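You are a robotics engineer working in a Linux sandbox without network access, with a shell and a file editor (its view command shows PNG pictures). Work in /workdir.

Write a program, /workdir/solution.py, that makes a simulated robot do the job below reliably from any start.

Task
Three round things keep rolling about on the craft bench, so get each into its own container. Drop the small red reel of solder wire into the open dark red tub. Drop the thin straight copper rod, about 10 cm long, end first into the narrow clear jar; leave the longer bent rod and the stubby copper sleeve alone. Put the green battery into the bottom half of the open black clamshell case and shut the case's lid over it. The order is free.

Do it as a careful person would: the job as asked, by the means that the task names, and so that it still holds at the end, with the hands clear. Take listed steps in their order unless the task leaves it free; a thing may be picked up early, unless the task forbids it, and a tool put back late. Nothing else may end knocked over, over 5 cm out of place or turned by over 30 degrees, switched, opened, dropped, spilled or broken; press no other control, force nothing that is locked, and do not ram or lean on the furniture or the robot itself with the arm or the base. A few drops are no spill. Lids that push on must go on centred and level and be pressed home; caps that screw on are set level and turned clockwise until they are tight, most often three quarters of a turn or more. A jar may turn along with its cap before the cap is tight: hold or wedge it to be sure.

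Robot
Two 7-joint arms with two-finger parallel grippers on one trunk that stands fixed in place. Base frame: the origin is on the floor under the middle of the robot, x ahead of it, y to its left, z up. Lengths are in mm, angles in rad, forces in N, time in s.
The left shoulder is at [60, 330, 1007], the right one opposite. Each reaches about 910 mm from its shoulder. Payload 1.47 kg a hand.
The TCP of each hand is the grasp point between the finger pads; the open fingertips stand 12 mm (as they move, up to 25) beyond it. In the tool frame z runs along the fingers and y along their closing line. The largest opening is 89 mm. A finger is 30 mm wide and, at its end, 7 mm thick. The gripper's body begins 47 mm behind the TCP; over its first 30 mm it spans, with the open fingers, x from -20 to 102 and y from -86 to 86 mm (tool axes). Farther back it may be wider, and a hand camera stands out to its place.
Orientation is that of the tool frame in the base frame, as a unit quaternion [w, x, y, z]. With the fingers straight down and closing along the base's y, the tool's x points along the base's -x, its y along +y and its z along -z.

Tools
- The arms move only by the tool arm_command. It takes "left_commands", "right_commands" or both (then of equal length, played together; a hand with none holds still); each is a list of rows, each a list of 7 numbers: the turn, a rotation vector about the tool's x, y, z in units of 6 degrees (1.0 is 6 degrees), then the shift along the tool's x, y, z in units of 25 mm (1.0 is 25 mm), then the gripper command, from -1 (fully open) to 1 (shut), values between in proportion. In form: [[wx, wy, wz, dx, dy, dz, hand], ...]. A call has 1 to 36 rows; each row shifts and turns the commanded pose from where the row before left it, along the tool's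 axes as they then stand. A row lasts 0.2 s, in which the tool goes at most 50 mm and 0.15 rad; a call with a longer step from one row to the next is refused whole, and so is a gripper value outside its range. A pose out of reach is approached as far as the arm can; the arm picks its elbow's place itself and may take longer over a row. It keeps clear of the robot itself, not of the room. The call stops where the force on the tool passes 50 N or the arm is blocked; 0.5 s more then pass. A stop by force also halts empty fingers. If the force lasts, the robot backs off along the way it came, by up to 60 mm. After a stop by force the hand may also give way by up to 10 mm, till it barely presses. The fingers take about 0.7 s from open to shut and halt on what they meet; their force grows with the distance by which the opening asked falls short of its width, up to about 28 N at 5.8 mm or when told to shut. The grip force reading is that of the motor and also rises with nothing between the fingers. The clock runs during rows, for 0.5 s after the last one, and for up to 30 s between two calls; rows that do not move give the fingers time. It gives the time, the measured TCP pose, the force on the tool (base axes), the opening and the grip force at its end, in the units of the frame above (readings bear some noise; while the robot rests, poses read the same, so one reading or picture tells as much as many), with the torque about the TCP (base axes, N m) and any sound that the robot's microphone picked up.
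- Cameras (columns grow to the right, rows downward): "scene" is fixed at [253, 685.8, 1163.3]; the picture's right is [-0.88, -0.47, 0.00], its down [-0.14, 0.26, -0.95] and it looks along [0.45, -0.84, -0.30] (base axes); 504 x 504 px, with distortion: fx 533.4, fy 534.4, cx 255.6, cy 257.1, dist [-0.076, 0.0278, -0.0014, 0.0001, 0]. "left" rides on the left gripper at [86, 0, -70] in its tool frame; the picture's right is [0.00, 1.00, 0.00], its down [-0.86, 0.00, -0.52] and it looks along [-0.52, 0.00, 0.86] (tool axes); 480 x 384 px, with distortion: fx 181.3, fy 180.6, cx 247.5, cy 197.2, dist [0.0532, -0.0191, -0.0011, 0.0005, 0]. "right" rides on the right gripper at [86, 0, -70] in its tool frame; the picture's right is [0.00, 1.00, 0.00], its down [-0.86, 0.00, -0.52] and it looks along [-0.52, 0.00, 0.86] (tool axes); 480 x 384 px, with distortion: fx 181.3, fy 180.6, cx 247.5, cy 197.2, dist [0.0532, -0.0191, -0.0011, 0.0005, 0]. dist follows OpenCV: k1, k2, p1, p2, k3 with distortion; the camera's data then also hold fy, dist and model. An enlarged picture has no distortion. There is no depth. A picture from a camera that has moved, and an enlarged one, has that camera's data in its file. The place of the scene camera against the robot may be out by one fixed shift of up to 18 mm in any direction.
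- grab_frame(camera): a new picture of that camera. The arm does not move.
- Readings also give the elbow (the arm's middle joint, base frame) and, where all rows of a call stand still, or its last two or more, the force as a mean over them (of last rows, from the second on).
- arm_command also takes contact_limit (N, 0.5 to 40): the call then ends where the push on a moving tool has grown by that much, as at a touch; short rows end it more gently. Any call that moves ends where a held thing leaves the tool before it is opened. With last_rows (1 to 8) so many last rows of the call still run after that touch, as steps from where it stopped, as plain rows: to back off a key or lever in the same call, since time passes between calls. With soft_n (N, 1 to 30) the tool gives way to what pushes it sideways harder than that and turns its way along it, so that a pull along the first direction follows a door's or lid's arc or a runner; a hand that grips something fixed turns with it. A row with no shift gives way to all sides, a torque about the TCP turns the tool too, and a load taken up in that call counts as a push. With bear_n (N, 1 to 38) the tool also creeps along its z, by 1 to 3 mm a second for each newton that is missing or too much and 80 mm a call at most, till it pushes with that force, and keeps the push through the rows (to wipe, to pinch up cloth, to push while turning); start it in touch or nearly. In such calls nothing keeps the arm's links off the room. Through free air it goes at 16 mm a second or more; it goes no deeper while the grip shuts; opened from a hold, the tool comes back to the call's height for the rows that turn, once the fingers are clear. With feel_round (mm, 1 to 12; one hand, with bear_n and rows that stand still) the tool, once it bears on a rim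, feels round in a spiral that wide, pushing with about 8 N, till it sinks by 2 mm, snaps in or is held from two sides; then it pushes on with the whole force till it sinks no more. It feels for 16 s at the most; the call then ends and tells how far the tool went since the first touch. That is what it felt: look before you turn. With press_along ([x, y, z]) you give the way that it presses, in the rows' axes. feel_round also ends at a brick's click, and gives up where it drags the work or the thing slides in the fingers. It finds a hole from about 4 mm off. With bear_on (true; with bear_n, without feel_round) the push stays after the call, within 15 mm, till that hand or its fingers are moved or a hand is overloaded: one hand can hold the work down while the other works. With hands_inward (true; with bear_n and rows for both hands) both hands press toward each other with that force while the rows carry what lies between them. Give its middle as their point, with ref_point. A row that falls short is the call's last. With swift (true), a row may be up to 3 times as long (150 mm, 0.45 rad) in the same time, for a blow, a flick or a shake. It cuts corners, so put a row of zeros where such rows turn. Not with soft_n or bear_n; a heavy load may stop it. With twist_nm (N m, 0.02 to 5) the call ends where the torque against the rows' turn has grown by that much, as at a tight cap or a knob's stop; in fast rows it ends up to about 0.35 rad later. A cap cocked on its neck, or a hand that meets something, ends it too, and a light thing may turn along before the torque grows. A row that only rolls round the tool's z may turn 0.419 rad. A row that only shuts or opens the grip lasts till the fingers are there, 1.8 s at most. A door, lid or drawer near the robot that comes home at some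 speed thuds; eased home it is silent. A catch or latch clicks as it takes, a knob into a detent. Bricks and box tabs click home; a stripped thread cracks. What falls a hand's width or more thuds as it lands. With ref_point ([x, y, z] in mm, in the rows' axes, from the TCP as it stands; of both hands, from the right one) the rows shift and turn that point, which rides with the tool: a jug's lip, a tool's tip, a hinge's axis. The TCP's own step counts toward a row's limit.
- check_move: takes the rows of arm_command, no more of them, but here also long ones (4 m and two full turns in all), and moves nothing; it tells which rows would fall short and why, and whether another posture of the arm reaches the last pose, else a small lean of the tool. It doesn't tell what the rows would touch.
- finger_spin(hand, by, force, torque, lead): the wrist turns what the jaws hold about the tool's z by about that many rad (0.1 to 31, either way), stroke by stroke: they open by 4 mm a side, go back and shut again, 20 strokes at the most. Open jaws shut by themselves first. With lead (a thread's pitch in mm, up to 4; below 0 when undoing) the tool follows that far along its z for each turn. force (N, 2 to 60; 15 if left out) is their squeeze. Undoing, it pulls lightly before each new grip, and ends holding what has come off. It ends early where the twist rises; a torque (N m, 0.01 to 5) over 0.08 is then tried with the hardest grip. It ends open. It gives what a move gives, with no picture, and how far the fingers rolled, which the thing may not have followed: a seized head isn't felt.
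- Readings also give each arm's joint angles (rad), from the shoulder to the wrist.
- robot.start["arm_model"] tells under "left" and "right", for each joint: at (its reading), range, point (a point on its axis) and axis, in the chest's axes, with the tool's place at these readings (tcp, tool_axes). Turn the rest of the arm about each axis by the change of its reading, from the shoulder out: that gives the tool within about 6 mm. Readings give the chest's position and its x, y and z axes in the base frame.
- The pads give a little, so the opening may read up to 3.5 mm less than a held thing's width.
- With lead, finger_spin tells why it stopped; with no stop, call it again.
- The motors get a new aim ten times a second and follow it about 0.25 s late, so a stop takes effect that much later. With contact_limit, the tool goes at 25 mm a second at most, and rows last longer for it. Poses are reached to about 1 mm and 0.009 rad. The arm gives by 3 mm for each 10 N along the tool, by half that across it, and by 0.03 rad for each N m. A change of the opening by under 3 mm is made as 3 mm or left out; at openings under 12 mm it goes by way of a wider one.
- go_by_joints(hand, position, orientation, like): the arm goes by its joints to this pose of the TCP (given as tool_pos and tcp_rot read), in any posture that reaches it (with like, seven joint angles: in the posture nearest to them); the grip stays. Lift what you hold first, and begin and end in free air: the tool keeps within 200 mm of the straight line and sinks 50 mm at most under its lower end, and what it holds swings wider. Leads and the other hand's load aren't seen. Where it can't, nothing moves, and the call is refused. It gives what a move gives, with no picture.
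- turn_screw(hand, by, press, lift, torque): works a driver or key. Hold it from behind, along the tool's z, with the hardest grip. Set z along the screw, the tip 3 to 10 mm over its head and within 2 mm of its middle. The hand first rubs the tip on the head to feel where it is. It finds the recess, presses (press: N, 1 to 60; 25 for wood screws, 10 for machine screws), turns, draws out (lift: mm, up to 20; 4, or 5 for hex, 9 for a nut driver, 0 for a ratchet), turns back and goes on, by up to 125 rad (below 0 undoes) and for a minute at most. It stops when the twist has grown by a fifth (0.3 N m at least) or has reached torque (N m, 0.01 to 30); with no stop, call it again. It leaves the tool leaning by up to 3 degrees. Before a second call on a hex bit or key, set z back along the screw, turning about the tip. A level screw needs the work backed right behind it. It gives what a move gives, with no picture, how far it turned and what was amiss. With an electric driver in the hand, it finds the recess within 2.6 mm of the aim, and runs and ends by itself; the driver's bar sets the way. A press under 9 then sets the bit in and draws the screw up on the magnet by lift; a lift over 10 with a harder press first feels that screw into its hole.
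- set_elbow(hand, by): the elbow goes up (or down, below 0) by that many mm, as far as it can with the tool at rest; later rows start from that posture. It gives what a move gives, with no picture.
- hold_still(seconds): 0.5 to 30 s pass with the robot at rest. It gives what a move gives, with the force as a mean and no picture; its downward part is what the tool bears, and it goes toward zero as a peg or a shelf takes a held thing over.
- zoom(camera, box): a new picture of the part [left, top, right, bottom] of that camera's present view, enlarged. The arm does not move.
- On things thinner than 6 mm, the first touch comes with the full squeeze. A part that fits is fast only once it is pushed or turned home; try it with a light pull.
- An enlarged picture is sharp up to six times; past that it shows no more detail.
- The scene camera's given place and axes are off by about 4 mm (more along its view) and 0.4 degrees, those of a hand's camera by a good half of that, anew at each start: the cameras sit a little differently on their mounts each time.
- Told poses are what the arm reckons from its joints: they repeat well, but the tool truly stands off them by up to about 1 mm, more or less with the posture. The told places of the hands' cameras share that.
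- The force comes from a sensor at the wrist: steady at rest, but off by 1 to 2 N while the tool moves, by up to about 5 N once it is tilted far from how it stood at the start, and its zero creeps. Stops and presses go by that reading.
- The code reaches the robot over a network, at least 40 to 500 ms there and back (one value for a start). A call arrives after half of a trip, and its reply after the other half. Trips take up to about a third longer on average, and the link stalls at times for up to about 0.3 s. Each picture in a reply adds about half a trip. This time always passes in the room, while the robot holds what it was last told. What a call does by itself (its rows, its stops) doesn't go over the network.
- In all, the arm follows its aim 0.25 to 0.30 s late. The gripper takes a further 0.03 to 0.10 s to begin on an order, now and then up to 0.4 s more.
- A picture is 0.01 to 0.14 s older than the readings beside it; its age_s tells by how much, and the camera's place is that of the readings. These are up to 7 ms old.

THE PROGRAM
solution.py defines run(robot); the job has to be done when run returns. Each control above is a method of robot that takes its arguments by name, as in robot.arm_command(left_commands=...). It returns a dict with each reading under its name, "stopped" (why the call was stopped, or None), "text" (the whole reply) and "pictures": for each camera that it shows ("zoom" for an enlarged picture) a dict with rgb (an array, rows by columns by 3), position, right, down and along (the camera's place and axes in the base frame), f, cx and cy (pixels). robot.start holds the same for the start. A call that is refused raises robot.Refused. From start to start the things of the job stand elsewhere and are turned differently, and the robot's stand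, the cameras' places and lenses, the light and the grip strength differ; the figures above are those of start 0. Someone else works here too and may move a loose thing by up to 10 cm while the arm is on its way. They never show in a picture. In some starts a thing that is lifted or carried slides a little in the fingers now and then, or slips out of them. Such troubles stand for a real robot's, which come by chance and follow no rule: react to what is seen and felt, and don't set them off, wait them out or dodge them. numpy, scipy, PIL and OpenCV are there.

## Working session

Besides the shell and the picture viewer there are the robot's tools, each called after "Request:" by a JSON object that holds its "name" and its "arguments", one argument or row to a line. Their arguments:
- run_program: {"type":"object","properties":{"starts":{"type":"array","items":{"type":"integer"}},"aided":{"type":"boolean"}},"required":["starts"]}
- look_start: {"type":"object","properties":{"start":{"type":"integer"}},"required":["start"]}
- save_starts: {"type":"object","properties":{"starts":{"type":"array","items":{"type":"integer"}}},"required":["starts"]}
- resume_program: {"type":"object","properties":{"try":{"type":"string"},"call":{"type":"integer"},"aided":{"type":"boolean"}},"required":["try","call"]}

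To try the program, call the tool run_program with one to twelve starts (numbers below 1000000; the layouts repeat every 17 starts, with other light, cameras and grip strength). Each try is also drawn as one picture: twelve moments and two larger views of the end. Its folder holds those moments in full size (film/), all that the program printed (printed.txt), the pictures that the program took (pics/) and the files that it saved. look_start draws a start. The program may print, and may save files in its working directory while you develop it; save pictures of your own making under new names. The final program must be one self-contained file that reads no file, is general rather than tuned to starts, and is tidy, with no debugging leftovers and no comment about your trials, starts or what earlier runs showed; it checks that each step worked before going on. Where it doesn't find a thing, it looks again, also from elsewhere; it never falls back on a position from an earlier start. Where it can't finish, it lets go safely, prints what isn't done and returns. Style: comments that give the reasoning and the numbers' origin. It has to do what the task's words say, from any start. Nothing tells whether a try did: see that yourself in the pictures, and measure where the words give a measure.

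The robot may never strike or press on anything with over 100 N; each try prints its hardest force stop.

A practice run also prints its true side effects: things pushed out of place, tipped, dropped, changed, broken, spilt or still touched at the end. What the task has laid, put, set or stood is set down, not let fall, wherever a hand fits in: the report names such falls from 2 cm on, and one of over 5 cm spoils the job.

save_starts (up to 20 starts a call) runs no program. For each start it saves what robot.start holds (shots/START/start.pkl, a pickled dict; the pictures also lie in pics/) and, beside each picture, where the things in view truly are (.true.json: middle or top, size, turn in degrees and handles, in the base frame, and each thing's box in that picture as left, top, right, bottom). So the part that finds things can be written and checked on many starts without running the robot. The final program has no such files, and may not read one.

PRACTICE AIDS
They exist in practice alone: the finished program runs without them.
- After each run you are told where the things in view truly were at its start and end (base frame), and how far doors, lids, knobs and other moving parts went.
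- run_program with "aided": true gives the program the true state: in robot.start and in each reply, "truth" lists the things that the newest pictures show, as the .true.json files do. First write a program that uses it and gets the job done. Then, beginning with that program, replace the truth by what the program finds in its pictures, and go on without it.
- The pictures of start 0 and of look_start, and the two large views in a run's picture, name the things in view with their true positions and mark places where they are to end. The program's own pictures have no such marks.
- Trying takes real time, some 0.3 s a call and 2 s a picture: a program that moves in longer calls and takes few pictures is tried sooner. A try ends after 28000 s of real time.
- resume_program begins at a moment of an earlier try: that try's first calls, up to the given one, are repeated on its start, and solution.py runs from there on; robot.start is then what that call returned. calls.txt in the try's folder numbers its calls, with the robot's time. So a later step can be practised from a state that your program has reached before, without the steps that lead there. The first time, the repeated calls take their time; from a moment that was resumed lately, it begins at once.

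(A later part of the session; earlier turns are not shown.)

Request:
{"name": "run_program", "arguments": {
  "starts": [122,125,126,129,176,177],
  "aided": true
}}

```text
start 122: the program ran to its end; ended at 401 s after 241 calls; force stops 0; side effects: none; picture: runs/032_start122/film.png
truly, at the start (base frame, mm): solder wire reel middle [609.0, -45.0, 739.0], turned 180.0 degrees; dark red tub middle [740.0, 150.0, 767.0], turned 180.0 degrees; rechargeable battery middle [610.0, 90.0, 732.0], turned 180.0 degrees; shell case top [746.0, -136.0, 727.0], turned -162.0 degrees; short copper rod middle [680.0, 15.0, 728.0], turned 180.0 degrees; clear parts jar middle [800.0, 20.0, 771.0], turned 180.0 degrees; clamshell case lid middle [770.0, -214.0, 809.0], turned to 95.0 degrees (shut 0.0, open 95.0); copper sleeve middle [630.0, -290.0, 729.0], turned 180.0 degrees
truly, at the end (base frame, mm): solder wire reel middle [754.0, 153.0, 743.0], turned -161.0 degrees; dark red tub middle [746.0, 152.0, 767.0], turned -174.0 degrees; rechargeable battery middle [746.0, -141.0, 734.0], turned -124.0 degrees; short copper rod middle [801.0, 23.0, 779.0], turned -109.0 degrees; clear parts jar middle [800.0, 20.0, 771.0], turned 180.0 degrees; clamshell case lid middle [746.0, -135.0, 779.0], turned to -0.0 degrees (shut 0.0, open 95.0); copper sleeve middle [630.0, -290.0, 729.0], turned 180.0 degrees; black clamshell case middle [746.0, -136.0, 739.0], turned -162.0 degrees; pliers middle [698.0, -403.0, 731.0], turned -175.0 degrees; grey bench mat middle [802.0, 253.0, 724.0], turned 180.0 degrees; cross screwdriver middle [670.0, -500.0, 738.0], turned -176.0 degrees; bent copper rod middle [839.0, 293.0, 727.0], turned 176.0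 degrees
truly, parts that move: clamshell case lid turns from 0 (shut) to 95 (open) degrees: 95 at the start, -0 to 95 on the way, -0 at the end
SABOTAGE battery [671. 125.] -15 True
   now [671.0, 121.0, 732.0] 165.0 tub [746.0, 152.0, 767.0] nudged [1. 1.] call 65
SABOTAGE rod [719. -32.] 69 True
   now [719.0, -30.0, 728.0] -110.0 tub [746.0, 152.0, 767.0] nudged [-0. -0.] call 176

start 125: the program ran to its end; ended at 415 s after 243 calls; force stops 0; side effects: none; picture: runs/032_start125/film.png
truly, at the start (base frame, mm): solder wire reel middle [609.0, -45.0, 739.0], turned 180.0 degrees; dark red tub middle [740.0, 150.0, 767.0], turned 180.0 degrees; rechargeable battery middle [610.0, 90.0, 732.0], turned 180.0 degrees; shell case top [746.0, -136.0, 727.0], turned -162.0 degrees; short copper rod middle [680.0, 15.0, 728.0], turned 180.0 degrees; clear parts jar middle [800.0, 20.0, 771.0], turned 180.0 degrees; clamshell case lid middle [770.0, -214.0, 809.0], turned to 95.0 degrees (shut 0.0, open 95.0)
truly, at the end (base frame, mm): solder wire reel middle [743.0, 149.0, 743.0], turned -130.0 degrees; dark red tub middle [740.0, 150.0, 767.0], turned 180.0 degrees; rechargeable battery middle [742.0, -139.0, 734.0], turned -124.0 degrees; short copper rod middle [809.0, 16.0, 779.0], turned -31.0 degrees; clear parts jar middle [800.0, 20.0, 771.0], turned 180.0 degrees; clamshell case lid middle [746.0, -135.0, 779.0], turned to -0.0 degrees (shut 0.0, open 95.0); copper sleeve middle [630.0, -290.0, 729.0], turned 180.0 degrees; black clamshell case middle [746.0, -136.0, 739.0], turned -162.0 degrees; pliers middle [698.0, -403.0, 731.0], turned -175.0 degrees; grey bench mat middle [802.0, 253.0, 724.0], turned 180.0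 degrees; cross screwdriver middle [670.0, -500.0, 738.0], turned -176.0 degrees; bent copper rod middle [839.0, 293.0, 727.0], turned 176.0 degrees
truly, parts that move: clamshell case lid turns from 0 (shut) to 95 (open) degrees: 95 at the start, -0 to 95 on the way, -0 at the end
SABOTAGE battery [687.  81.] 78 True
   now [681.0, 78.0, 732.0] -102.0 tub [740.0, 150.0, 767.0] nudged [-0. -0.] call 65
SABOTAGE rod [751.  28.] 90 True
   now [751.0, 26.0, 728.0] -91.0 tub [740.0, 150.0, 767.0] nudged [-0. -0.] call 177

start 126: the program ran to its end; ended at 261 s after 160 calls; force stops 0; side effects: none; picture: runs/032_start126/film.png
truly, at the start (base frame, mm): solder wire reel middle [609.0, -95.0, 739.0], turned 180.0 degrees; dark red tub middle [740.0, 100.0, 767.0], turned 180.0 degrees; rechargeable battery middle [610.0, 40.0, 732.0], turned 180.0 degrees; shell case top [746.0, -186.0, 727.0], turned -162.0 degrees; short copper rod middle [680.0, -35.0, 728.0], turned 180.0 degrees; clear parts jar middle [800.0, -30.0, 771.0], turned 180.0 degrees; clamshell case lid middle [770.0, -264.0, 809.0], turned to 95.0 degrees (shut 0.0, open 95.0); copper sleeve middle [630.0, -340.0, 729.0], turned 180.0 degrees
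truly, at the end (base frame, mm): solder wire reel middle [740.0, 98.0, 743.0], turned -161.0 degrees; dark red tub middle [739.0, 100.0, 767.0], turned -179.0 degrees; rechargeable battery middle [739.0, -184.0, 734.0], turned 151.0 degrees; short copper rod middle [800.0, -33.0, 779.0], turned -174.0 degrees; clear parts jar middle [800.0, -30.0, 771.0], turned 180.0 degrees; clamshell case lid middle [746.0, -185.0, 779.0], turned to -0.0 degrees (shut 0.0, open 95.0); copper sleeve middle [630.0, -340.0, 729.0], turned 180.0 degrees; black clamshell case middle [746.0, -186.0, 739.0], turned -162.0 degrees; grey bench mat middle [802.0, 203.0, 724.0], turned 180.0 degrees; 35 mm steel nail middle [679.0, 446.0, 728.0], turned 180.0 degrees; pliers middle [698.0, -453.0, 731.0], turned -175.0 degrees; 45 mm steel nail middle [725.0, 433.0, 728.0], turned 150.0 degrees; bent copper rod middle [839.0, 243.0, 727.0], turned 176.0 degrees
truly, parts that move: clamshell case lid turns from 0 (shut) to 95 (open) degrees: 95 at the start, -0 to 95 on the way, -0 at the end
SABOTAGE battery [659. -16.] 33 True
   now [659.0, -18.0, 732.0] -147.0 tub [739.0, 100.0, 767.0] nudged [-0. -0.] call 65
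SABOTAGE rod [ 736. -116.] 20 False

start 129: the program ran to its end; ended at 527 s after 303 calls; force stops 0; side effects: none; picture: runs/032_start129/film.png
truly, at the start (base frame, mm): solder wire reel middle [609.0, -45.0, 739.0], turned 180.0 degrees; dark red tub middle [740.0, 150.0, 767.0], turned 180.0 degrees; rechargeable battery middle [610.0, 90.0, 732.0], turned 180.0 degrees; shell case top [746.0, -136.0, 727.0], turned -162.0 degrees; short copper rod middle [680.0, 15.0, 728.0], turned 180.0 degrees; clear parts jar middle [800.0, 20.0, 771.0], turned 180.0 degrees; clamshell case lid middle [770.0, -214.0, 809.0], turned to 95.0 degrees (shut 0.0, open 95.0); copper sleeve middle [630.0, -290.0, 729.0], turned 180.0 degrees; black clamshell case middle [746.0, -136.0, 739.0], turned -162.0 degrees
truly, at the end (base frame, mm): solder wire reel middle [728.0, 144.0, 743.0], turned -131.0 degrees; dark red tub middle [740.0, 149.0, 767.0], turned 180.0 degrees; rechargeable battery middle [745.0, -134.0, 734.0], turned -104.0 degrees; shell case top [746.0, -136.0, 727.0], turned -162.0 degrees; short copper rod middle [798.0, 11.0, 779.0], turned -124.0 degrees; clear parts jar middle [800.0, 20.0, 771.0], turned 180.0 degrees; clamshell case lid middle [746.0, -135.0, 779.0], turned to -0.0 degrees (shut 0.0, open 95.0); copper sleeve middle [630.0, -290.0, 729.0], turned 180.0 degrees; black clamshell case middle [746.0, -136.0, 739.0], turned -162.0 degrees; pliers middle [698.0, -403.0, 731.0], turned -175.0 degrees; grey bench mat middle [802.0, 253.0, 724.0], turned 180.0 degrees; cross screwdriver middle [670.0, -500.0, 738.0], turned -176.0 degrees; bent copper rod middle [839.0, 293.0, 727.0], turned 176.0 degrees
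truly, parts that move: clamshell case lid turns from 0 (shut) to 95 (open) degrees: 95 at the start, -0 to 95 on the way, -0 at the end
SABOTAGE battery [689.  89.] -15 True
   now [683.0, 88.0, 732.0] 162.0 tub [740.0, 149.0, 767.0] nudged [-0. -0.] call 65
   STOPPED 109 stopped in row 3 (right hand): the held thing left the tool; the commanded pose is now the measured one
Starting over: the battery slipped out of the fingers
   STOPPED 133 stopped in row 11 (right hand): the held thing left the tool; the commanded pose is now the measured one
Starting over: the battery slipped out of the fingers
SABOTAGE rod [725.  84.] 4 True
   now [726.0, 84.0, 728.0] -176.0 tub [740.0, 149.0, 767.0] nudged [-0. -0.] call 167

start 176: the program ran to its end; ended at 496 s after 259 calls; force stops 1, the hardest at 50 N; side effects: none; picture: runs/032_start176/film.png
truly, at the start (base frame, mm): solder wire reel middle [609.0, -45.0, 739.0], turned -180.0 degrees; dark red tub middle [740.0, 150.0, 767.0], turned -180.0 degrees; rechargeable battery middle [610.0, 90.0, 732.0], turned -180.0 degrees; shell case top [746.0, -136.0, 727.0], turned -162.0 degrees; short copper rod middle [680.0, 15.0, 728.0], turned -180.0 degrees; clear parts jar middle [800.0, 20.0, 771.0], turned -180.0 degrees; clamshell case lid middle [771.0, -213.0, 809.0], turned to 95.0 degrees (shut 0.0, open 95.0)
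truly, at the end (base frame, mm): solder wire reel middle [772.0, 172.0, 743.0], turned -166.0 degrees; dark red tub middle [764.0, 170.0, 767.0], turned 176.0 degrees; rechargeable battery middle [749.0, -142.0, 734.0], turned -22.0 degrees; shell case top [746.0, -136.0, 727.0], turned -162.0 degrees; short copper rod middle [801.0, 22.0, 779.0], turned -66.0 degrees; clear parts jar middle [800.0, 20.0, 771.0], turned 180.0 degrees; clamshell case lid middle [746.0, -135.0, 779.0], turned to -0.0 degrees (shut 0.0, open 95.0); copper sleeve middle [630.0, -290.0, 729.0], turned -180.0 degrees; black clamshell case middle [746.0, -136.0, 739.0], turned -162.0 degrees; pliers middle [698.0, -402.0, 731.0], turned -175.0 degrees; grey bench mat middle [802.0, 253.0, 724.0], turned -180.0 degrees; cross screwdriver middle [670.0, -500.0, 738.0], turned -176.0 degrees; bent copper rod middle [839.0, 294.0, 727.0], turned 176.0 degrees
truly, parts that move: clamshell case lid turns from 0 (shut) to 95 (open) degrees: 95 at the start, -0 to 95 on the way, -0 at the end
SABOTAGE battery [678.  84.] -56 True
   now [680.0, 93.0, 732.0] 123.0 tub [738.0, 147.0, 767.0] nudged [4. 3.] call 73
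   STOPPED 85 stopped in row 28 (left hand): the force on the tool passed its limit at 50 N (the readings are from after the stop); the commanded pose is now the measured one
Starting over: the left hand was stopped: stopped in row 28 (left hand): the force on the tool passed its limit at 50 N (the readings are from after the stop); the commanded pose is now the measured one
SABOTAGE rod [758.  56.] 70 True
   now [758.0, 57.0, 728.0] -108.0 tub [764.0, 170.0, 767.0] nudged [-0. -0.] call 194

start 177: the program ran to its end; ended at 409 s after 234 calls; force stops 0; side effects: none; picture: runs/032_start177/film.png
truly, at the start (base frame, mm): solder wire reel middle [609.0, -95.0, 739.0], turned -180.0 degrees; dark red tub middle [740.0, 100.0, 767.0], turned -180.0 degrees; rechargeable battery middle [610.0, 40.0, 732.0], turned -180.0 degrees; shell case top [746.0, -186.0, 727.0], turned -162.0 degrees; short copper rod middle [680.0, -35.0, 728.0], turned -180.0 degrees; clear parts jar middle [800.0, -30.0, 771.0], turned -180.0 degrees; clamshell case lid middle [771.0, -263.0, 809.0], turned to 95.0 degrees (shut 0.0, open 95.0)
truly, at the end (base frame, mm): solder wire reel middle [744.0, 97.0, 743.0], turned -161.0 degrees; dark red tub middle [740.0, 99.0, 767.0], turned 179.0 degrees; rechargeable battery middle [756.0, -227.0, 734.0], turned -131.0 degrees; shell case top [756.0, -220.0, 727.0], turned -164.0 degrees; short copper rod middle [802.0, -23.0, 779.0], turned -85.0 degrees; clear parts jar middle [800.0, -30.0, 771.0], turned -180.0 degrees; clamshell case lid middle [756.0, -220.0, 779.0], turned to -0.0 degrees (shut 0.0, open 95.0); copper sleeve middle [630.0, -340.0, 729.0], turned -180.0 degrees; black clamshell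 case middle [756.0, -220.0, 739.0], turned -164.0 degrees; grey bench mat middle [802.0, 203.0, 724.0], turned -180.0 degrees; pliers middle [698.0, -452.0, 731.0], turned -175.0 degrees; 45 mm steel nail middle [725.0, 433.0, 728.0], turned 150.0 degrees; bent copper rod middle [839.0, 244.0, 727.0], turned 176.0 degrees
truly, parts that move: clamshell case lid turns from 0 (shut) to 95 (open) degrees: 95 at the start, -0 to 95 on the way, -0 at the end
SABOTAGE battery [682.  45.] 3 True
   now [678.0, 47.0, 732.0] -178.0 tub [740.0, 99.0, 767.0] nudged [-0. -0.] call 65
SABOTAGE rod [ 736. -105.] 44 True
   now [740.0, -103.0, 728.0] -135.0 tub [740.0, 99.0, 767.0] nudged [-0. -0.] call 176
```

```bash
cd /workdir; awk '$1>=72 && $1<=125' runs/032_start176/notes.txt | grep -v ' loc \|injar' | cut -c1-200; sed -n 80,90p runs/032_start176/calls.txt; python3 - <<'EOF'
import pickle,glob,json
L=pickle.load(open('/workdir/runs/032_start176/log.pkl','rb'))
for e in L:
    if 68<e['n']<100 and 'survey' in e['tag']: print(e['n'],e['state']['left_tool_pos'],e['state']['left_joint angles'],e['state']['left_elbow'],e['state']['right_tool_pos'],e['state']['right_elbow'])
EOF
ls runs/032_start176/pics | sed -n '1,400p' | grep png | awk -F_ '$1>=80 && $1<=100' | tr '\n' ' '; ls runs/032_start176/film
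```

```text
73 SABOTAGED
81  approach battery 0 None
81  approach battery 0 None
85 SETBACK the left hand was stopped: stopped in row 28 (left hand): the force on the tool passed its limit at 50 N (the readings are from after the stop); the commanded pose is now the measured one
97  approach battery 0 None
97  approach battery 0 None
102  feel slide left False dz -0.1 tip 781.3 w 0.0 [ 19.  -5. -15.]
103    MOVED solder wire reel [746.0, 147.0, 743.0] -> [769.0, 162.0, 748.0] -161.0 7
103    MOVED dark red tub [738.0, 147.0, 767.0] -> [764.0, 163.0, 773.0] -179.0 7
103  feel slide left False dz -0.3 tip 781.0 w 0.0 [ 19.  -5. -15.]
104    MOVED solder wire reel [769.0, 162.0, 748.0] -> [772.0, 172.0, 743.0] -166.0 0
104    MOVED dark red tub [764.0, 163.0, 773.0] -> [764.0, 170.0, 767.0] 176.0 0
120  approach battery 16 ('right', [180, 31, -10], 24, 0)
123  feel pick_up right True dz 18.1 tip 724.6 w 38.0 [-10.  31. 126.]
80 155.4 s zoom
81 155.7 s zoom
82 163.7 s check_move
83 166.9 s arm_command
84 167.1 s check_move
85 173.7 s arm_command
86 173.9 s check_move
87 180.3 s arm_command
88 180.5 s check_move
89 183.6 s arm_command
90 183.8 s zoom
70 [501.6, 200.9, 1005.4] [-0.056, -0.452, 0.374, 2.632, -0.185, 0.272, 0.496] [-23.1, 306.0, 1292.1] [500.4, -199.4, 1006.2] [-7.7, -350.1, 1295.9]
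71 [501.6, 200.9, 1005.4] [-0.056, -0.452, 0.374, 2.632, -0.185, 0.272, 0.496] [-23.1, 306.0, 1292.1] [500.4, -199.4, 1006.2] [-7.7, -350.1, 1295.9]
72 [501.6, 200.9, 1005.4] [-0.056, -0.452, 0.374, 2.632, -0.185, 0.272, 0.496] [-23.1, 306.0, 1292.1] [500.4, -199.4, 1006.2] [-7.7, -350.1, 1295.9]
73 [501.6, 200.9, 1005.4] [-0.056, -0.452, 0.374, 2.632, -0.185, 0.272, 0.496] [-23.1, 306.0, 1292.1] [500.4, -199.4, 1006.2] [-7.7, -350.1, 1295.9]
74 [501.6, 200.9, 1005.4] [-0.056, -0.452, 0.374, 2.632, -0.185, 0.272, 0.496] [-23.1, 306.0, 1292.1] [500.4, -199.4, 1006.2] [-7.7, -350.1, 1295.9]
75 [501.6, 200.9, 1005.4] [-0.056, -0.452, 0.374, 2.632, -0.185, 0.272, 0.496] [-23.1, 306.0, 1292.1] [500.4, -199.4, 1006.2] [-7.7, -350.1, 1295.9]
76 [501.6, 200.9, 1005.4] [-0.056, -0.452, 0.374, 2.632, -0.185, 0.272, 0.496] [-23.1, 306.0, 1292.1] [500.4, -199.4, 1006.2] [-7.7, -350.1, 1295.9]
77 [501.6, 200.9, 1005.4] [-0.056, -0.452, 0.374, 2.632, -0.185, 0.272, 0.496] [-23.1, 306.0, 1292.1] [500.4, -199.4, 1006.2] [-7.7, -350.1, 1295.9]
90 [500.1, 199.4, 1003.3] [-0.052, -0.452, 0.374, 2.639, -0.215, 0.267, 0.532] [-23.1, 305.9, 1292.0] [499.7, -199.6, 1004.6] [-10.9, -343.0, 1296.1]
91 [500.1, 199.4, 1003.3] [-0.052, -0.452, 0.374, 2.639, -0.215, 0.267, 0.532] [-23.1, 305.9, 1292.0] [499.7, -199.6, 1004.6] [-10.9, -343.0, 1296.1]
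92 [500.1, 199.4, 1003.3] [-0.052, -0.452, 0.374, 2.639, -0.215, 0.267, 0.532] [-23.1, 305.9, 1292.0] [499.7, -199.6, 1004.6] [-10.9, -343.0, 1296.1]
93 [500.1, 199.4, 1003.3] [-0.052, -0.452, 0.374, 2.639, -0.215, 0.267, 0.532] [-23.1, 305.9, 1292.0] [499.7, -199.6, 1004.6] [-10.9, -343.0, 1296.1]
080_zoom.png 081_zoom.png 088_zoom.png 089_zoom.png 090_zoom.png 091_zoom.png 092_zoom.png 093_zoom.png 094_zoom.png 095_zoom.png 096_zoom.png 097_zoom.png 098_zoom.png 100_zoom.png 00_0s.png
01_32s.png
02_53s.png
03_82s.png
04_107s.png
05_147s.png
06_174s.png
07_228s.png
08_281s.png
09_352s.png
10_421s.png
11_496s.png
```

```bash
cd /workdir; ls; ls dev; ls runs | tail -30; ls runs/032_start176 runs/032_start176/film; wc -l dev/p*.py; cat dev/build.sh
```

```text
__pycache__
dev
pics
runs
shots
solution.py
start0
base.py
build.sh
cache.pkl
clean.py
clean_v1.py
clean_v2.py
clean_v3.py
data.py
e1.py
e2.py
e3.py
e4.py
e5.py
ev.py
feas.py
feas2.py
g.py
margins.py
montage.py
o1.txt
p10_against.py
p1_geometry.py
p2_sight.py
p3_old.py
p3_work.py
p4_aided.py
p4_job.py
p5_spy.py
p6_sabotage.py
p7_reel_side.py
p8_resume.py
p9_exp.py
plantest.py
poses.py
stats.py
t1.py
t10.py
t11.py
t12.py
t13.py
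t2.py
t20.py
t21.py
t22.py
t23.py
t24.py
t25.py
t26.py
t27.py
t28.py
t29.py
t3.py
t30.py
t31.py
t4.py
t5.py
t6.py
t7.py
t8.py
t9.py
023_start3008
024_start3008
025_start3008
026_start3008
027_start3008
028_start160
028_start161
028_start162
028_start163
028_start164
028_start165
029_start163
029_start166
029_start167
029_start168
029_start169
029_start170
030_start167
031_start167
031_start171
031_start172
031_start173
031_start174
031_start175
032_start122
032_start125
032_start126
032_start129
032_start176
032_start177
runs/032_start176:
calls.txt
film
film.png
log.pkl
notes.txt
pics
printed.txt
solution.py

runs/032_start176/film:
00_0s.png
01_32s.png
02_53s.png
03_82s.png
04_107s.png
05_147s.png
06_174s.png
07_228s.png
08_281s.png
09_352s.png
10_421s.png
11_496s.png
    36 dev/p10_against.py
   421 dev/p1_geometry.py
   287 dev/p2_sight.py
   191 dev/p3_old.py
   278 dev/p3_work.py
   118 dev/p4_aided.py
   421 dev/p4_job.py
    68 dev/p5_spy.py
    43 dev/p6_sabotage.py
    30 dev/p7_reel_side.py
    17 dev/p8_resume.py
    22 dev/p9_exp.py
    19 dev/plantest.py
    14 dev/poses.py
  1965 total
#!/bin/sh
cd /workdir/dev
cat p1_geometry.py p2_sight.py p3_work.py p4_job.py > clean.py
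case "$1" in
spy) cat clean.py p5_spy.py > ../solution.py;;
sab) cat clean.py p5_spy.py p6_sabotage.py > ../solution.py;;
res) cat clean.py p5_spy.py p8_resume.py > ../solution.py;;
against) cat clean.py p5_spy.py p10_against.py > ../solution.py;;
side) cat clean.py p5_spy.py p7_reel_side.py > ../solution.py;;
*) cp clean.py ../solution.py;;
esac
python3 -m py_compile ../solution.py; python3 -m pyflakes clean.py 2>/dev/null; wc -l ../solution.py
```

```bash
cd /workdir; cat dev/p1_geometry.py
```

```text
"""Put the solder reel into the tub, the straight copper rod into the jar and the battery into
the clamshell case, and shut the case.

Everything is found in enlarged pictures of the two hand cameras and looked at again just before
the hand gets there. Grasps and release poses are chosen from a set of candidates by reach and
clearance, and confirmed with check_move. After each step, and after any setback, the bench is
looked over anew; a thing that has come to lie against a container is first fetched out into the
open. Lengths are in mm, angles in rad, all in the base frame.
"""
from collections import Counter
from contextlib import suppress
from dataclasses import dataclass, replace
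from itertools import product

import cv2
import numpy as np
from scipy import ndimage
from scipy.spatial.transform import Rotation

DEG = np.pi / 180
UP = np.array([0.0, 0.0, 1.0])

# The things' measured sizes: the models against which the pictures are matched.
REEL_RADIUS, REEL_HEIGHT = 27.0, 28.0
BATTERY_LENGTH, BATTERY_RADIUS = 50.0, 7.0
ROD_LENGTH, ROD_RADIUS = 100.0, 3.0
TUB_RADIUS, TUB_FOOT_RADIUS, TUB_HEIGHT = 66.0, 54.0, 85.0
JAR_RADIUS, JAR_MOUTH_RADIUS, JAR_HEIGHT = 25.0, 21.0, 92.0
CASE_LENGTH, CASE_WIDTH, CASE_HEIGHT, CASE_CORNER = 184.0, 108.0, 33.0, 42.0
CASE_TAPER = 8.0  # both halves narrow by this much a side toward their backs
LID_DEPTH, LID_OPEN = 34.0, 95 * DEG
FLOOR = 4.0  # thickness of the containers' bottoms

# From robot.start["arm_model"]: the wrist joint lies 247 mm behind the TCP and 76 mm off the
# tool's axis, and can be at most 649 mm from the shoulder.
WRIST_BACK, WRIST_OFF, ARM_LENGTH = 247.0, 76.0, 649.0
FULL_OPENING = 89.0


# ---------------------------------------------------------------------------------------------
# Geometry. A pose is [x, y, z, lean_x, lean_y, heading]: the tool leans from straight down
# toward the level vector (lean_x, lean_y) by that vector's length, and heading is the bearing of
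# its camera side. Heading is not wrapped, so blending two poses never winds the wrist the wrong
# way round.
# ---------------------------------------------------------------------------------------------

def level(bearing):
    return np.stack([np.cos(bearing), np.sin(bearing), np.zeros_like(bearing)], axis=-1)


def bearing_of(vector):
    return float(np.arctan2(vector[1], vector[0]))


def wrap(angle, period=2 * np.pi):
    return (angle + period / 2) % period - period / 2


def unit(vector):
    return vector / max(np.linalg.norm(vector), 1e-9)


def swing(lean_x, lean_y):
    return Rotation.from_rotvec([lean_y, -lean_x, 0.0]).as_matrix()


def axes_of(pose):
    """The tool's x, y and z axes as the columns of a matrix."""
    c, s = np.cos(pose[5]), np.sin(pose[5])
    return swing(pose[3], pose[4]) @ np.array([[c, s, 0.0], [s, -c, 0.0], [0.0, 0.0, -1.0]])


def pose_from(position, axes, near_heading):
    z = axes[:, 2]
    lean = np.arccos(np.clip(-z[2], -1, 1)) * unit(z[:2])
    heading = bearing_of(swing(*lean).T @ axes[:, 0])
    return np.array([*position, *lean, near_heading + wrap(heading - near_heading)])


def leaning(heading, lean, roll=0.0):
    """A pose at the origin that leans toward its heading, and is then rolled about that."""
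    axes = axes_of([0, 0, 0, *(lean * level(heading)[:2]), heading])
    return pose_from(np.zeros(3), Rotation.from_rotvec(level(heading) * roll).as_matrix() @ axes, heading)


def placed(pose, tool_point, place):
    """The pose, shifted so that a point of the tool frame comes to a place."""
    return shifted(pose, place - to_base(pose, tool_point))


def shifted(pose, shift):
    return pose + np.array([*shift, 0.0, 0.0, 0.0])


def drawn_back(pose, height):
    """The pose, moved back along its fingers until it is that much higher."""
    fingers = axes_of(pose)[:, 2]
    return shifted(pose, fingers * height / fingers[2])


def to_base(pose, tool_points):
    return pose[:3] + np.asarray(tool_points) @ axes_of(pose).T


def to_tool(pose, points):
    return (np.asarray(points) - pose[:3]) @ axes_of(pose)


def between(start, goal, step, turn):
    """Poses from start (left out) to goal, at most `step` mm and `turn` rad apart."""
    change = goal - start
    angle = np.linalg.norm(change[3:5]) + abs(change[5])
    count = int(max(1, np.ceil(np.linalg.norm(change[:3]) / step), np.ceil(angle / turn)))
    return [start + change * k / count for k in range(1, count + 1)]


def fingertip(opening):
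    """How far the fingertips stand beyond the TCP: the fingers swing on 55 mm links, which
    gives the stated 12 mm when open and 25 mm when nearly shut."""
    return np.sqrt(55.0 ** 2 - (opening / 2 - 9) ** 2) - 30


def lowest_fingertip(pose, opening):
    """Height of the fingers' lowest corner; a finger is 30 mm wide and ends 7 mm thick."""
    corners = [(x, y * (opening / 2 + 7), fingertip(opening)) for x in (-15, 15) for y in (-1, 1)]
    return to_base(pose, corners)[:, 2].min()


def tip_at(pose, place):
    """The pose, shifted so that the shut fingers end over a place and reach down to its height."""
    pose = placed(pose, [0, 0, fingertip(0)], place)
    return shifted(pose, UP * (place[2] - lowest_fingertip(pose, 0)))


def half_fingers(pose, way):
    """Half the size of the shut fingers' end, measured along a direction."""
    return np.abs(way @ axes_of(pose))[:2] @ [15, 7]


def hand_balls(opening):
    """The hand as balls [x, y, z, radius] in the tool frame, traced from side views of it."""
    tip = fingertip(opening)
    balls = [(-45, 0, -100, 22), (92, 0, -82, 22), (58, 0, -110, 12),  # back box, camera, bracket
             (0, 0, -185, 45), (0, 0, -245, 60)]  # wrist
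    for y in (-26, 0, 26):  # body
        balls += [(5, y, -70, 26), (3, y, -100, 30), (0, 0.6 * y, -135, 36)]
    for side in (-1, 1):
        balls += [(x, side * (opening / 2 + 4), tip - 5, 5) for x in (-10, 0, 10)]
        balls += [(x, side * (opening / 2 + 7), tip - back, 8) for x in (-8, 8) for back in (17, 31)]
        joint = np.array([0, side * (opening / 2 + 11), tip - 46, 12])
        knuckle = np.array([0, side * (44 + 0.4 * opening), -44 - 0.3 * opening, 9])
        balls += [joint, (joint + knuckle) / 2, knuckle]
    return np.array(balls, float)


def box_distance(offsets, half_sizes, rounding=0.0):
    excess = np.abs(offsets) - (np.array(half_sizes) - rounding)
    outside = np.linalg.norm(np.maximum(excess, 0), axis=-1)
    return outside + np.minimum(excess.max(axis=-1), 0) - rounding


def case_outline(inset):
    """Evenly spaced points (along, to the front, 0) that far inside of the case's outline, which
    is a rectangle with round corners."""
    outward = level(np.linspace(0, 2 * np.pi, 2000))
    straight = np.array([CASE_LENGTH / 2, CASE_WIDTH / 2, 0]) - CASE_CORNER
    points = np.sign(outward) * straight + (CASE_CORNER - inset) * outward
    run = np.append(0, np.linalg.norm(np.diff(points, axis=0), axis=1).cumsum())
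    return np.column_stack([np.interp(np.linspace(0, run[-1], 36), run, column) for column in points.T])


@dataclass
class Thing:
    """A thing on the bench. `foot` is the point of the bench under its middle. `bearing` is that
    of a lying cylinder's axis, or of the case's long side with the hinge to its right."""
    name: str
    foot: np.ndarray
    bearing: float = 0.0
    lying: bool = False
    lid: float = LID_OPEN

    @property
    def size(self):
        """Radius and length of the cylinder that holds a round thing."""
        return {"reel": (REEL_RADIUS, REEL_HEIGHT), "battery": (BATTERY_RADIUS, BATTERY_LENGTH),
                "rod": (ROD_RADIUS, ROD_LENGTH), "tub": (TUB_RADIUS, TUB_HEIGHT),
                "jar": (JAR_RADIUS, JAR_HEIGHT)}[self.name]

    @property
    def axis(self):
        return level(self.bearing) if self.lying else UP

    @property
    def middle(self):
        if self.name == "case":
            return self.foot + UP * CASE_HEIGHT
        radius, length = self.size
        return self.foot + UP * (radius if self.lying else length / 2)

    def spine(self):
        """Points along a round thing's axis."""
        return self.middle + np.outer(np.linspace(-0.5, 0.5, 11) * self.size[1], self.axis)

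    def lid_frame(self, angle):
        """The middle of the case's hinge, and as rows the directions along the hinge, across the
        lid and out of the lid's back."""
        front = level(self.bearing + np.pi / 2)
        hinge = self.foot - front * CASE_WIDTH / 2 + UP * CASE_HEIGHT
        c, s = np.cos(angle), np.sin(angle)
        return hinge, np.array([level(self.bearing), c * front + s * UP, c * UP - s * front])

    def hulls(self):
        """Clouds of points whose hulls are what the tub or the case hides from a camera."""
        if self.name == "tub":
            circle = level(np.linspace(0, 2 * np.pi, 36))
            return [self.foot + np.vstack([TUB_FOOT_RADIUS * circle, TUB_RADIUS * circle + UP * TUB_HEIGHT])]
        # The backs are drawn in by 8 mm more, the worst error of the case's place, so that a thing
        # under the overhang is not covered up.
        rim, back = (case_outline(inset) + [0, CASE_WIDTH / 2, 0] for inset in (0, CASE_TAPER + 8))
        (hinge, shut), (_, lid) = self.lid_frame(0.0), self.lid_frame(self.lid)
        return [hinge + np.vstack([rim, back - UP * CASE_HEIGHT]) @ shut,
                hinge + np.vstack([rim, back + UP * LID_DEPTH]) @ lid]

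    def lid_distance(self, points):
        hinge, axes = self.lid_frame(self.lid)
        offsets = (points - hinge) @ axes.T - [0, CASE_WIDTH / 2, LID_DEPTH / 2]
        return box_distance(offsets, (CASE_LENGTH / 2, CASE_WIDTH / 2 + 4, LID_DEPTH / 2), 6)

    def distance(self, points, hollow=False):
        """Distance of points from the thing; with `hollow` the inside of a container is free."""
        offsets = points - self.foot
        if self.name == "case":
            flat = offsets @ np.array([level(self.bearing), level(self.bearing + np.pi / 2)]).T
            across = box_distance(flat, (CASE_LENGTH / 2, CASE_WIDTH / 2), CASE_CORNER)
            along = offsets[..., 2] - CASE_HEIGHT
        else:
            radius, length = self.size
            offsets = points - self.middle
            along = offsets @ self.axis
            if self.name == "tub":
                radius = np.interp(along, (-length / 2, length / 2), (TUB_FOOT_RADIUS, radius))
            across = np.linalg.norm(offsets - along[..., None] * self.axis, axis=-1) - radius
            along = np.abs(along) - length / 2
        if hollow:
            across = np.abs(across + 4) - 4  # a wall of 8 mm, which allows for its taper
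        body = box_distance(np.stack([across + 1e3, along + 1e3], axis=-1), (1e3, 1e3))
        return np.minimum(body, self.lid_distance(points)) if self.name == "case" else body


@dataclass
class Load:
    """A held thing: its middle and its axis in the tool frame. The rod's axis points to its free
    end."""
    name: str
    middle: np.ndarray
    axis: np.ndarray
    width: float  # of the jaws that hold it
    origin: np.ndarray  # the pose in which it was gripped

    @property
    def free_end(self):
        return self.middle + self.axis * ROD_LENGTH / 2

    def balls(self):
        radius, length = Thing(self.name, UP).size
        if self.name == "reel":
            spoke = unit(np.cross(self.axis, [1, 0, 0])) * (radius - length / 2)
            spokes = Rotation.from_rotvec(np.outer(np.arange(0, 360, 60) * DEG, self.axis)).apply(spoke)
            return np.column_stack([self.middle + spokes, np.full(6, length / 2 + 3)])
        return np.array([[*(self.middle + self.axis * s), radius]
                         for s in np.linspace(radius - length / 2, length / 2 - radius, 7)])


# ---------------------------------------------------------------------------------------------
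# The arms
# ---------------------------------------------------------------------------------------------

class Setback(Exception):
    """A step did not work out; the job that it belongs to starts over."""


class Hand:
    def __init__(self, robot, name):
        self.robot, self.name = robot, name
        self.side = 1 if name == "left" else -1
        self.shoulder = np.add(robot.start["chest position"],
                               robot.start["arm_model"][name]["point"][0])
        self.opening = FULL_OPENING  # as last asked for
        self.load = None
        self.read(robot.start, [np.zeros(6)])
        picture = robot.start["pictures"][name]
        self.eye = to_tool(self.pose, picture["position"])
        self.camera_axes = np.array([picture["right"], picture["down"], picture["along"]]) @ axes_of(self.pose)
        self.focal, self.centre = picture["f"], np.array([picture["cx"], picture["cy"]])
        self.picture_size = np.array(picture["rgb"].shape[1::-1])
        self.gains = 1.0  # of the camera's three colours

    def read(self, reply, asked):
        """Take over the readings. The nearest of the poses asked for tells how far the heading
        is wound."""
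        w, x, y, z = reply[self.name + "_tcp_rot"]
        axes = Rotation.from_quat([x, y, z, w]).as_matrix()
        position = reply[self.name + "_tool_pos"]
        nearest = min(asked, key=lambda pose: np.linalg.norm(pose[:3] - position)
                      + 100 * np.linalg.norm(axes_of(pose) - axes))
        self.pose = pose_from(position, axes, nearest[5])
        self.width = reply[self.name + "_gripper_width"]
        self.joints = np.array(reply[self.name + "_joint angles"])

    def bearing_to(self, place):
        return bearing_of(place[:3] - self.shoulder)

    def spare_reach(self, pose):
        z = axes_of(pose)[:, 2]
        span = pose[:3] - WRIST_BACK * z - self.shoulder
        along = span @ z
        return ARM_LENGTH - np.hypot(along, np.linalg.norm(span - along * z) - WRIST_OFF)

    def balls(self):
        """The hand and what it holds."""
        if self.load:
            return np.vstack([hand_balls(self.load.width), self.load.balls()])
        return hand_balls(self.opening)

    def box_round(self, point, radius):
        """The part of the camera's picture that shows a ball round the point."""
        local = self.camera_axes @ (to_tool(self.pose, point) - self.eye)
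        depth = max(local[2], 30.0)
        height = self.picture_size[1]
        zoom = np.clip(height * depth ** 2 / (2 * self.focal * radius * np.linalg.norm(local)), 1, 6)
        half = self.picture_size / zoom / 2
        middle = np.clip(self.centre + self.focal * local[:2] / depth, half, self.picture_size - half)
        return [*(middle - half), *(middle + half)]

    def rows(self, poses):
        """One row of arm_command for each pose, from where the hand stands."""
        rows, last = [], self.pose
        for pose in poses:
            turn = Rotation.from_matrix(axes_of(last).T @ axes_of(pose)).as_rotvec() / (6 * DEG)
            shift = to_tool(last, pose[:3]) / 25
            rows.append([*map(float, turn), *map(float, shift), 1 - 2 * self.opening / FULL_OPENING])
            last = pose
        return rows

    def command(self, poses, **options):
        reply = self.robot.arm_command(**{self.name + "_commands": self.rows(poses)}, **options)
        self.read(reply, poses)
        return reply["stopped"]

    def can_follow(self, path):
        poses = [pose for start, goal in zip([self.pose] + path, path)
                 for pose in between(start, goal, 150, 0.8)]
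        if len(poses) > 36:  # check_move takes no more rows than that
            poses = [poses[k] for k in np.linspace(0, len(poses) - 1, 36).round().astype(int)]
        try:
            reply = self.robot.check_move(**{self.name + "_commands": self.rows(poses)})
        except self.robot.Refused:
            return False
        return "fall short" not in reply["text"]

    def follow(self, path, speed=200.0, **options):
        """Go through the poses at about `speed` mm/s; returns why it was stopped, if it was."""
        while path:
            rows = [(pose, leg) for leg, (start, goal) in enumerate(zip([self.pose] + path, path))
                    for pose in between(start, goal, speed * 0.2, 0.13)]  # a row lasts 0.2 s
            stopped = self.command([pose for pose, _ in rows[:36]], **options)
            if stopped or len(rows) <= 36:
                return stopped
            if np.linalg.norm(self.pose[:3] - rows[35][0][:3]) > 15:
                return "the arm lags behind"
            path = path[rows[36][1]:]
        return None

    def move(self, path, speed=200.0):
        """A move through free air, which has to arrive with its load."""
        stopped = self.follow(path, speed)
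        self.check_load()
        if stopped:
            raise Setback(f"the {self.name} hand was stopped: {stopped}")
        if np.linalg.norm(self.pose[:3] - path[-1][:3]) > 6:
            raise Setback(f"the {self.name} hand fell short")

    def feel(self, goal, speed=22.0, force=3.0):
        """Creep to the goal, but no farther than a touch; tells whether there was one. The force
        reading wanders by up to 2 N in motion, hence 3 N."""
        touched = self.follow([goal], speed, contact_limit=force) is not None
        self.check_load()
        return touched

    def set_jaws(self, opening):
        self.opening = opening
        self.command([self.pose] * 3)

    def release(self, slack):
        width, self.load = self.load.width, None
        self.set_jaws(width + slack)

    def check_load(self):
        """Jaws that were told to shut close up once their load is gone."""
        if self.load and self.width < 0.6 * self.load.width:
            name, self.load = self.load.name, None
            raise Setback(f"the {name} slipped out of the fingers")

    def plain_posture(self, pose):
        """Roughly the joint angles with the elbow up and the wrist in the middle of its ranges."""
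        outward = -self.side * self.bearing_to(pose)
        return [outward, -0.3, 0.0, 2.3, 0.0, 0.6, outward]

    def go_by_joints(self, pose):
        """Go to a pose high in free air, and there into the plain posture."""
        x, y, z, w = map(float, Rotation.from_matrix(axes_of(pose)).as_quat())
        reply = self.robot.go_by_joints(hand=self.name, position=[*map(float, pose[:3])],
                                        orientation=[w, x, y, z], like=self.plain_posture(pose))
        self.read(reply, [pose])

    def untwist(self):
        """A wide turn of the hand can leave the shoulder or the wrist flipped over, where they soon
        meet their stops. Joints that are over a quarter turn from the plain posture tell of that."""
        if np.abs(self.joints - self.plain_posture(self.pose)).max() > np.pi / 2:
            with suppress(self.robot.Refused):
                self.go_by_joints(self.pose)
```

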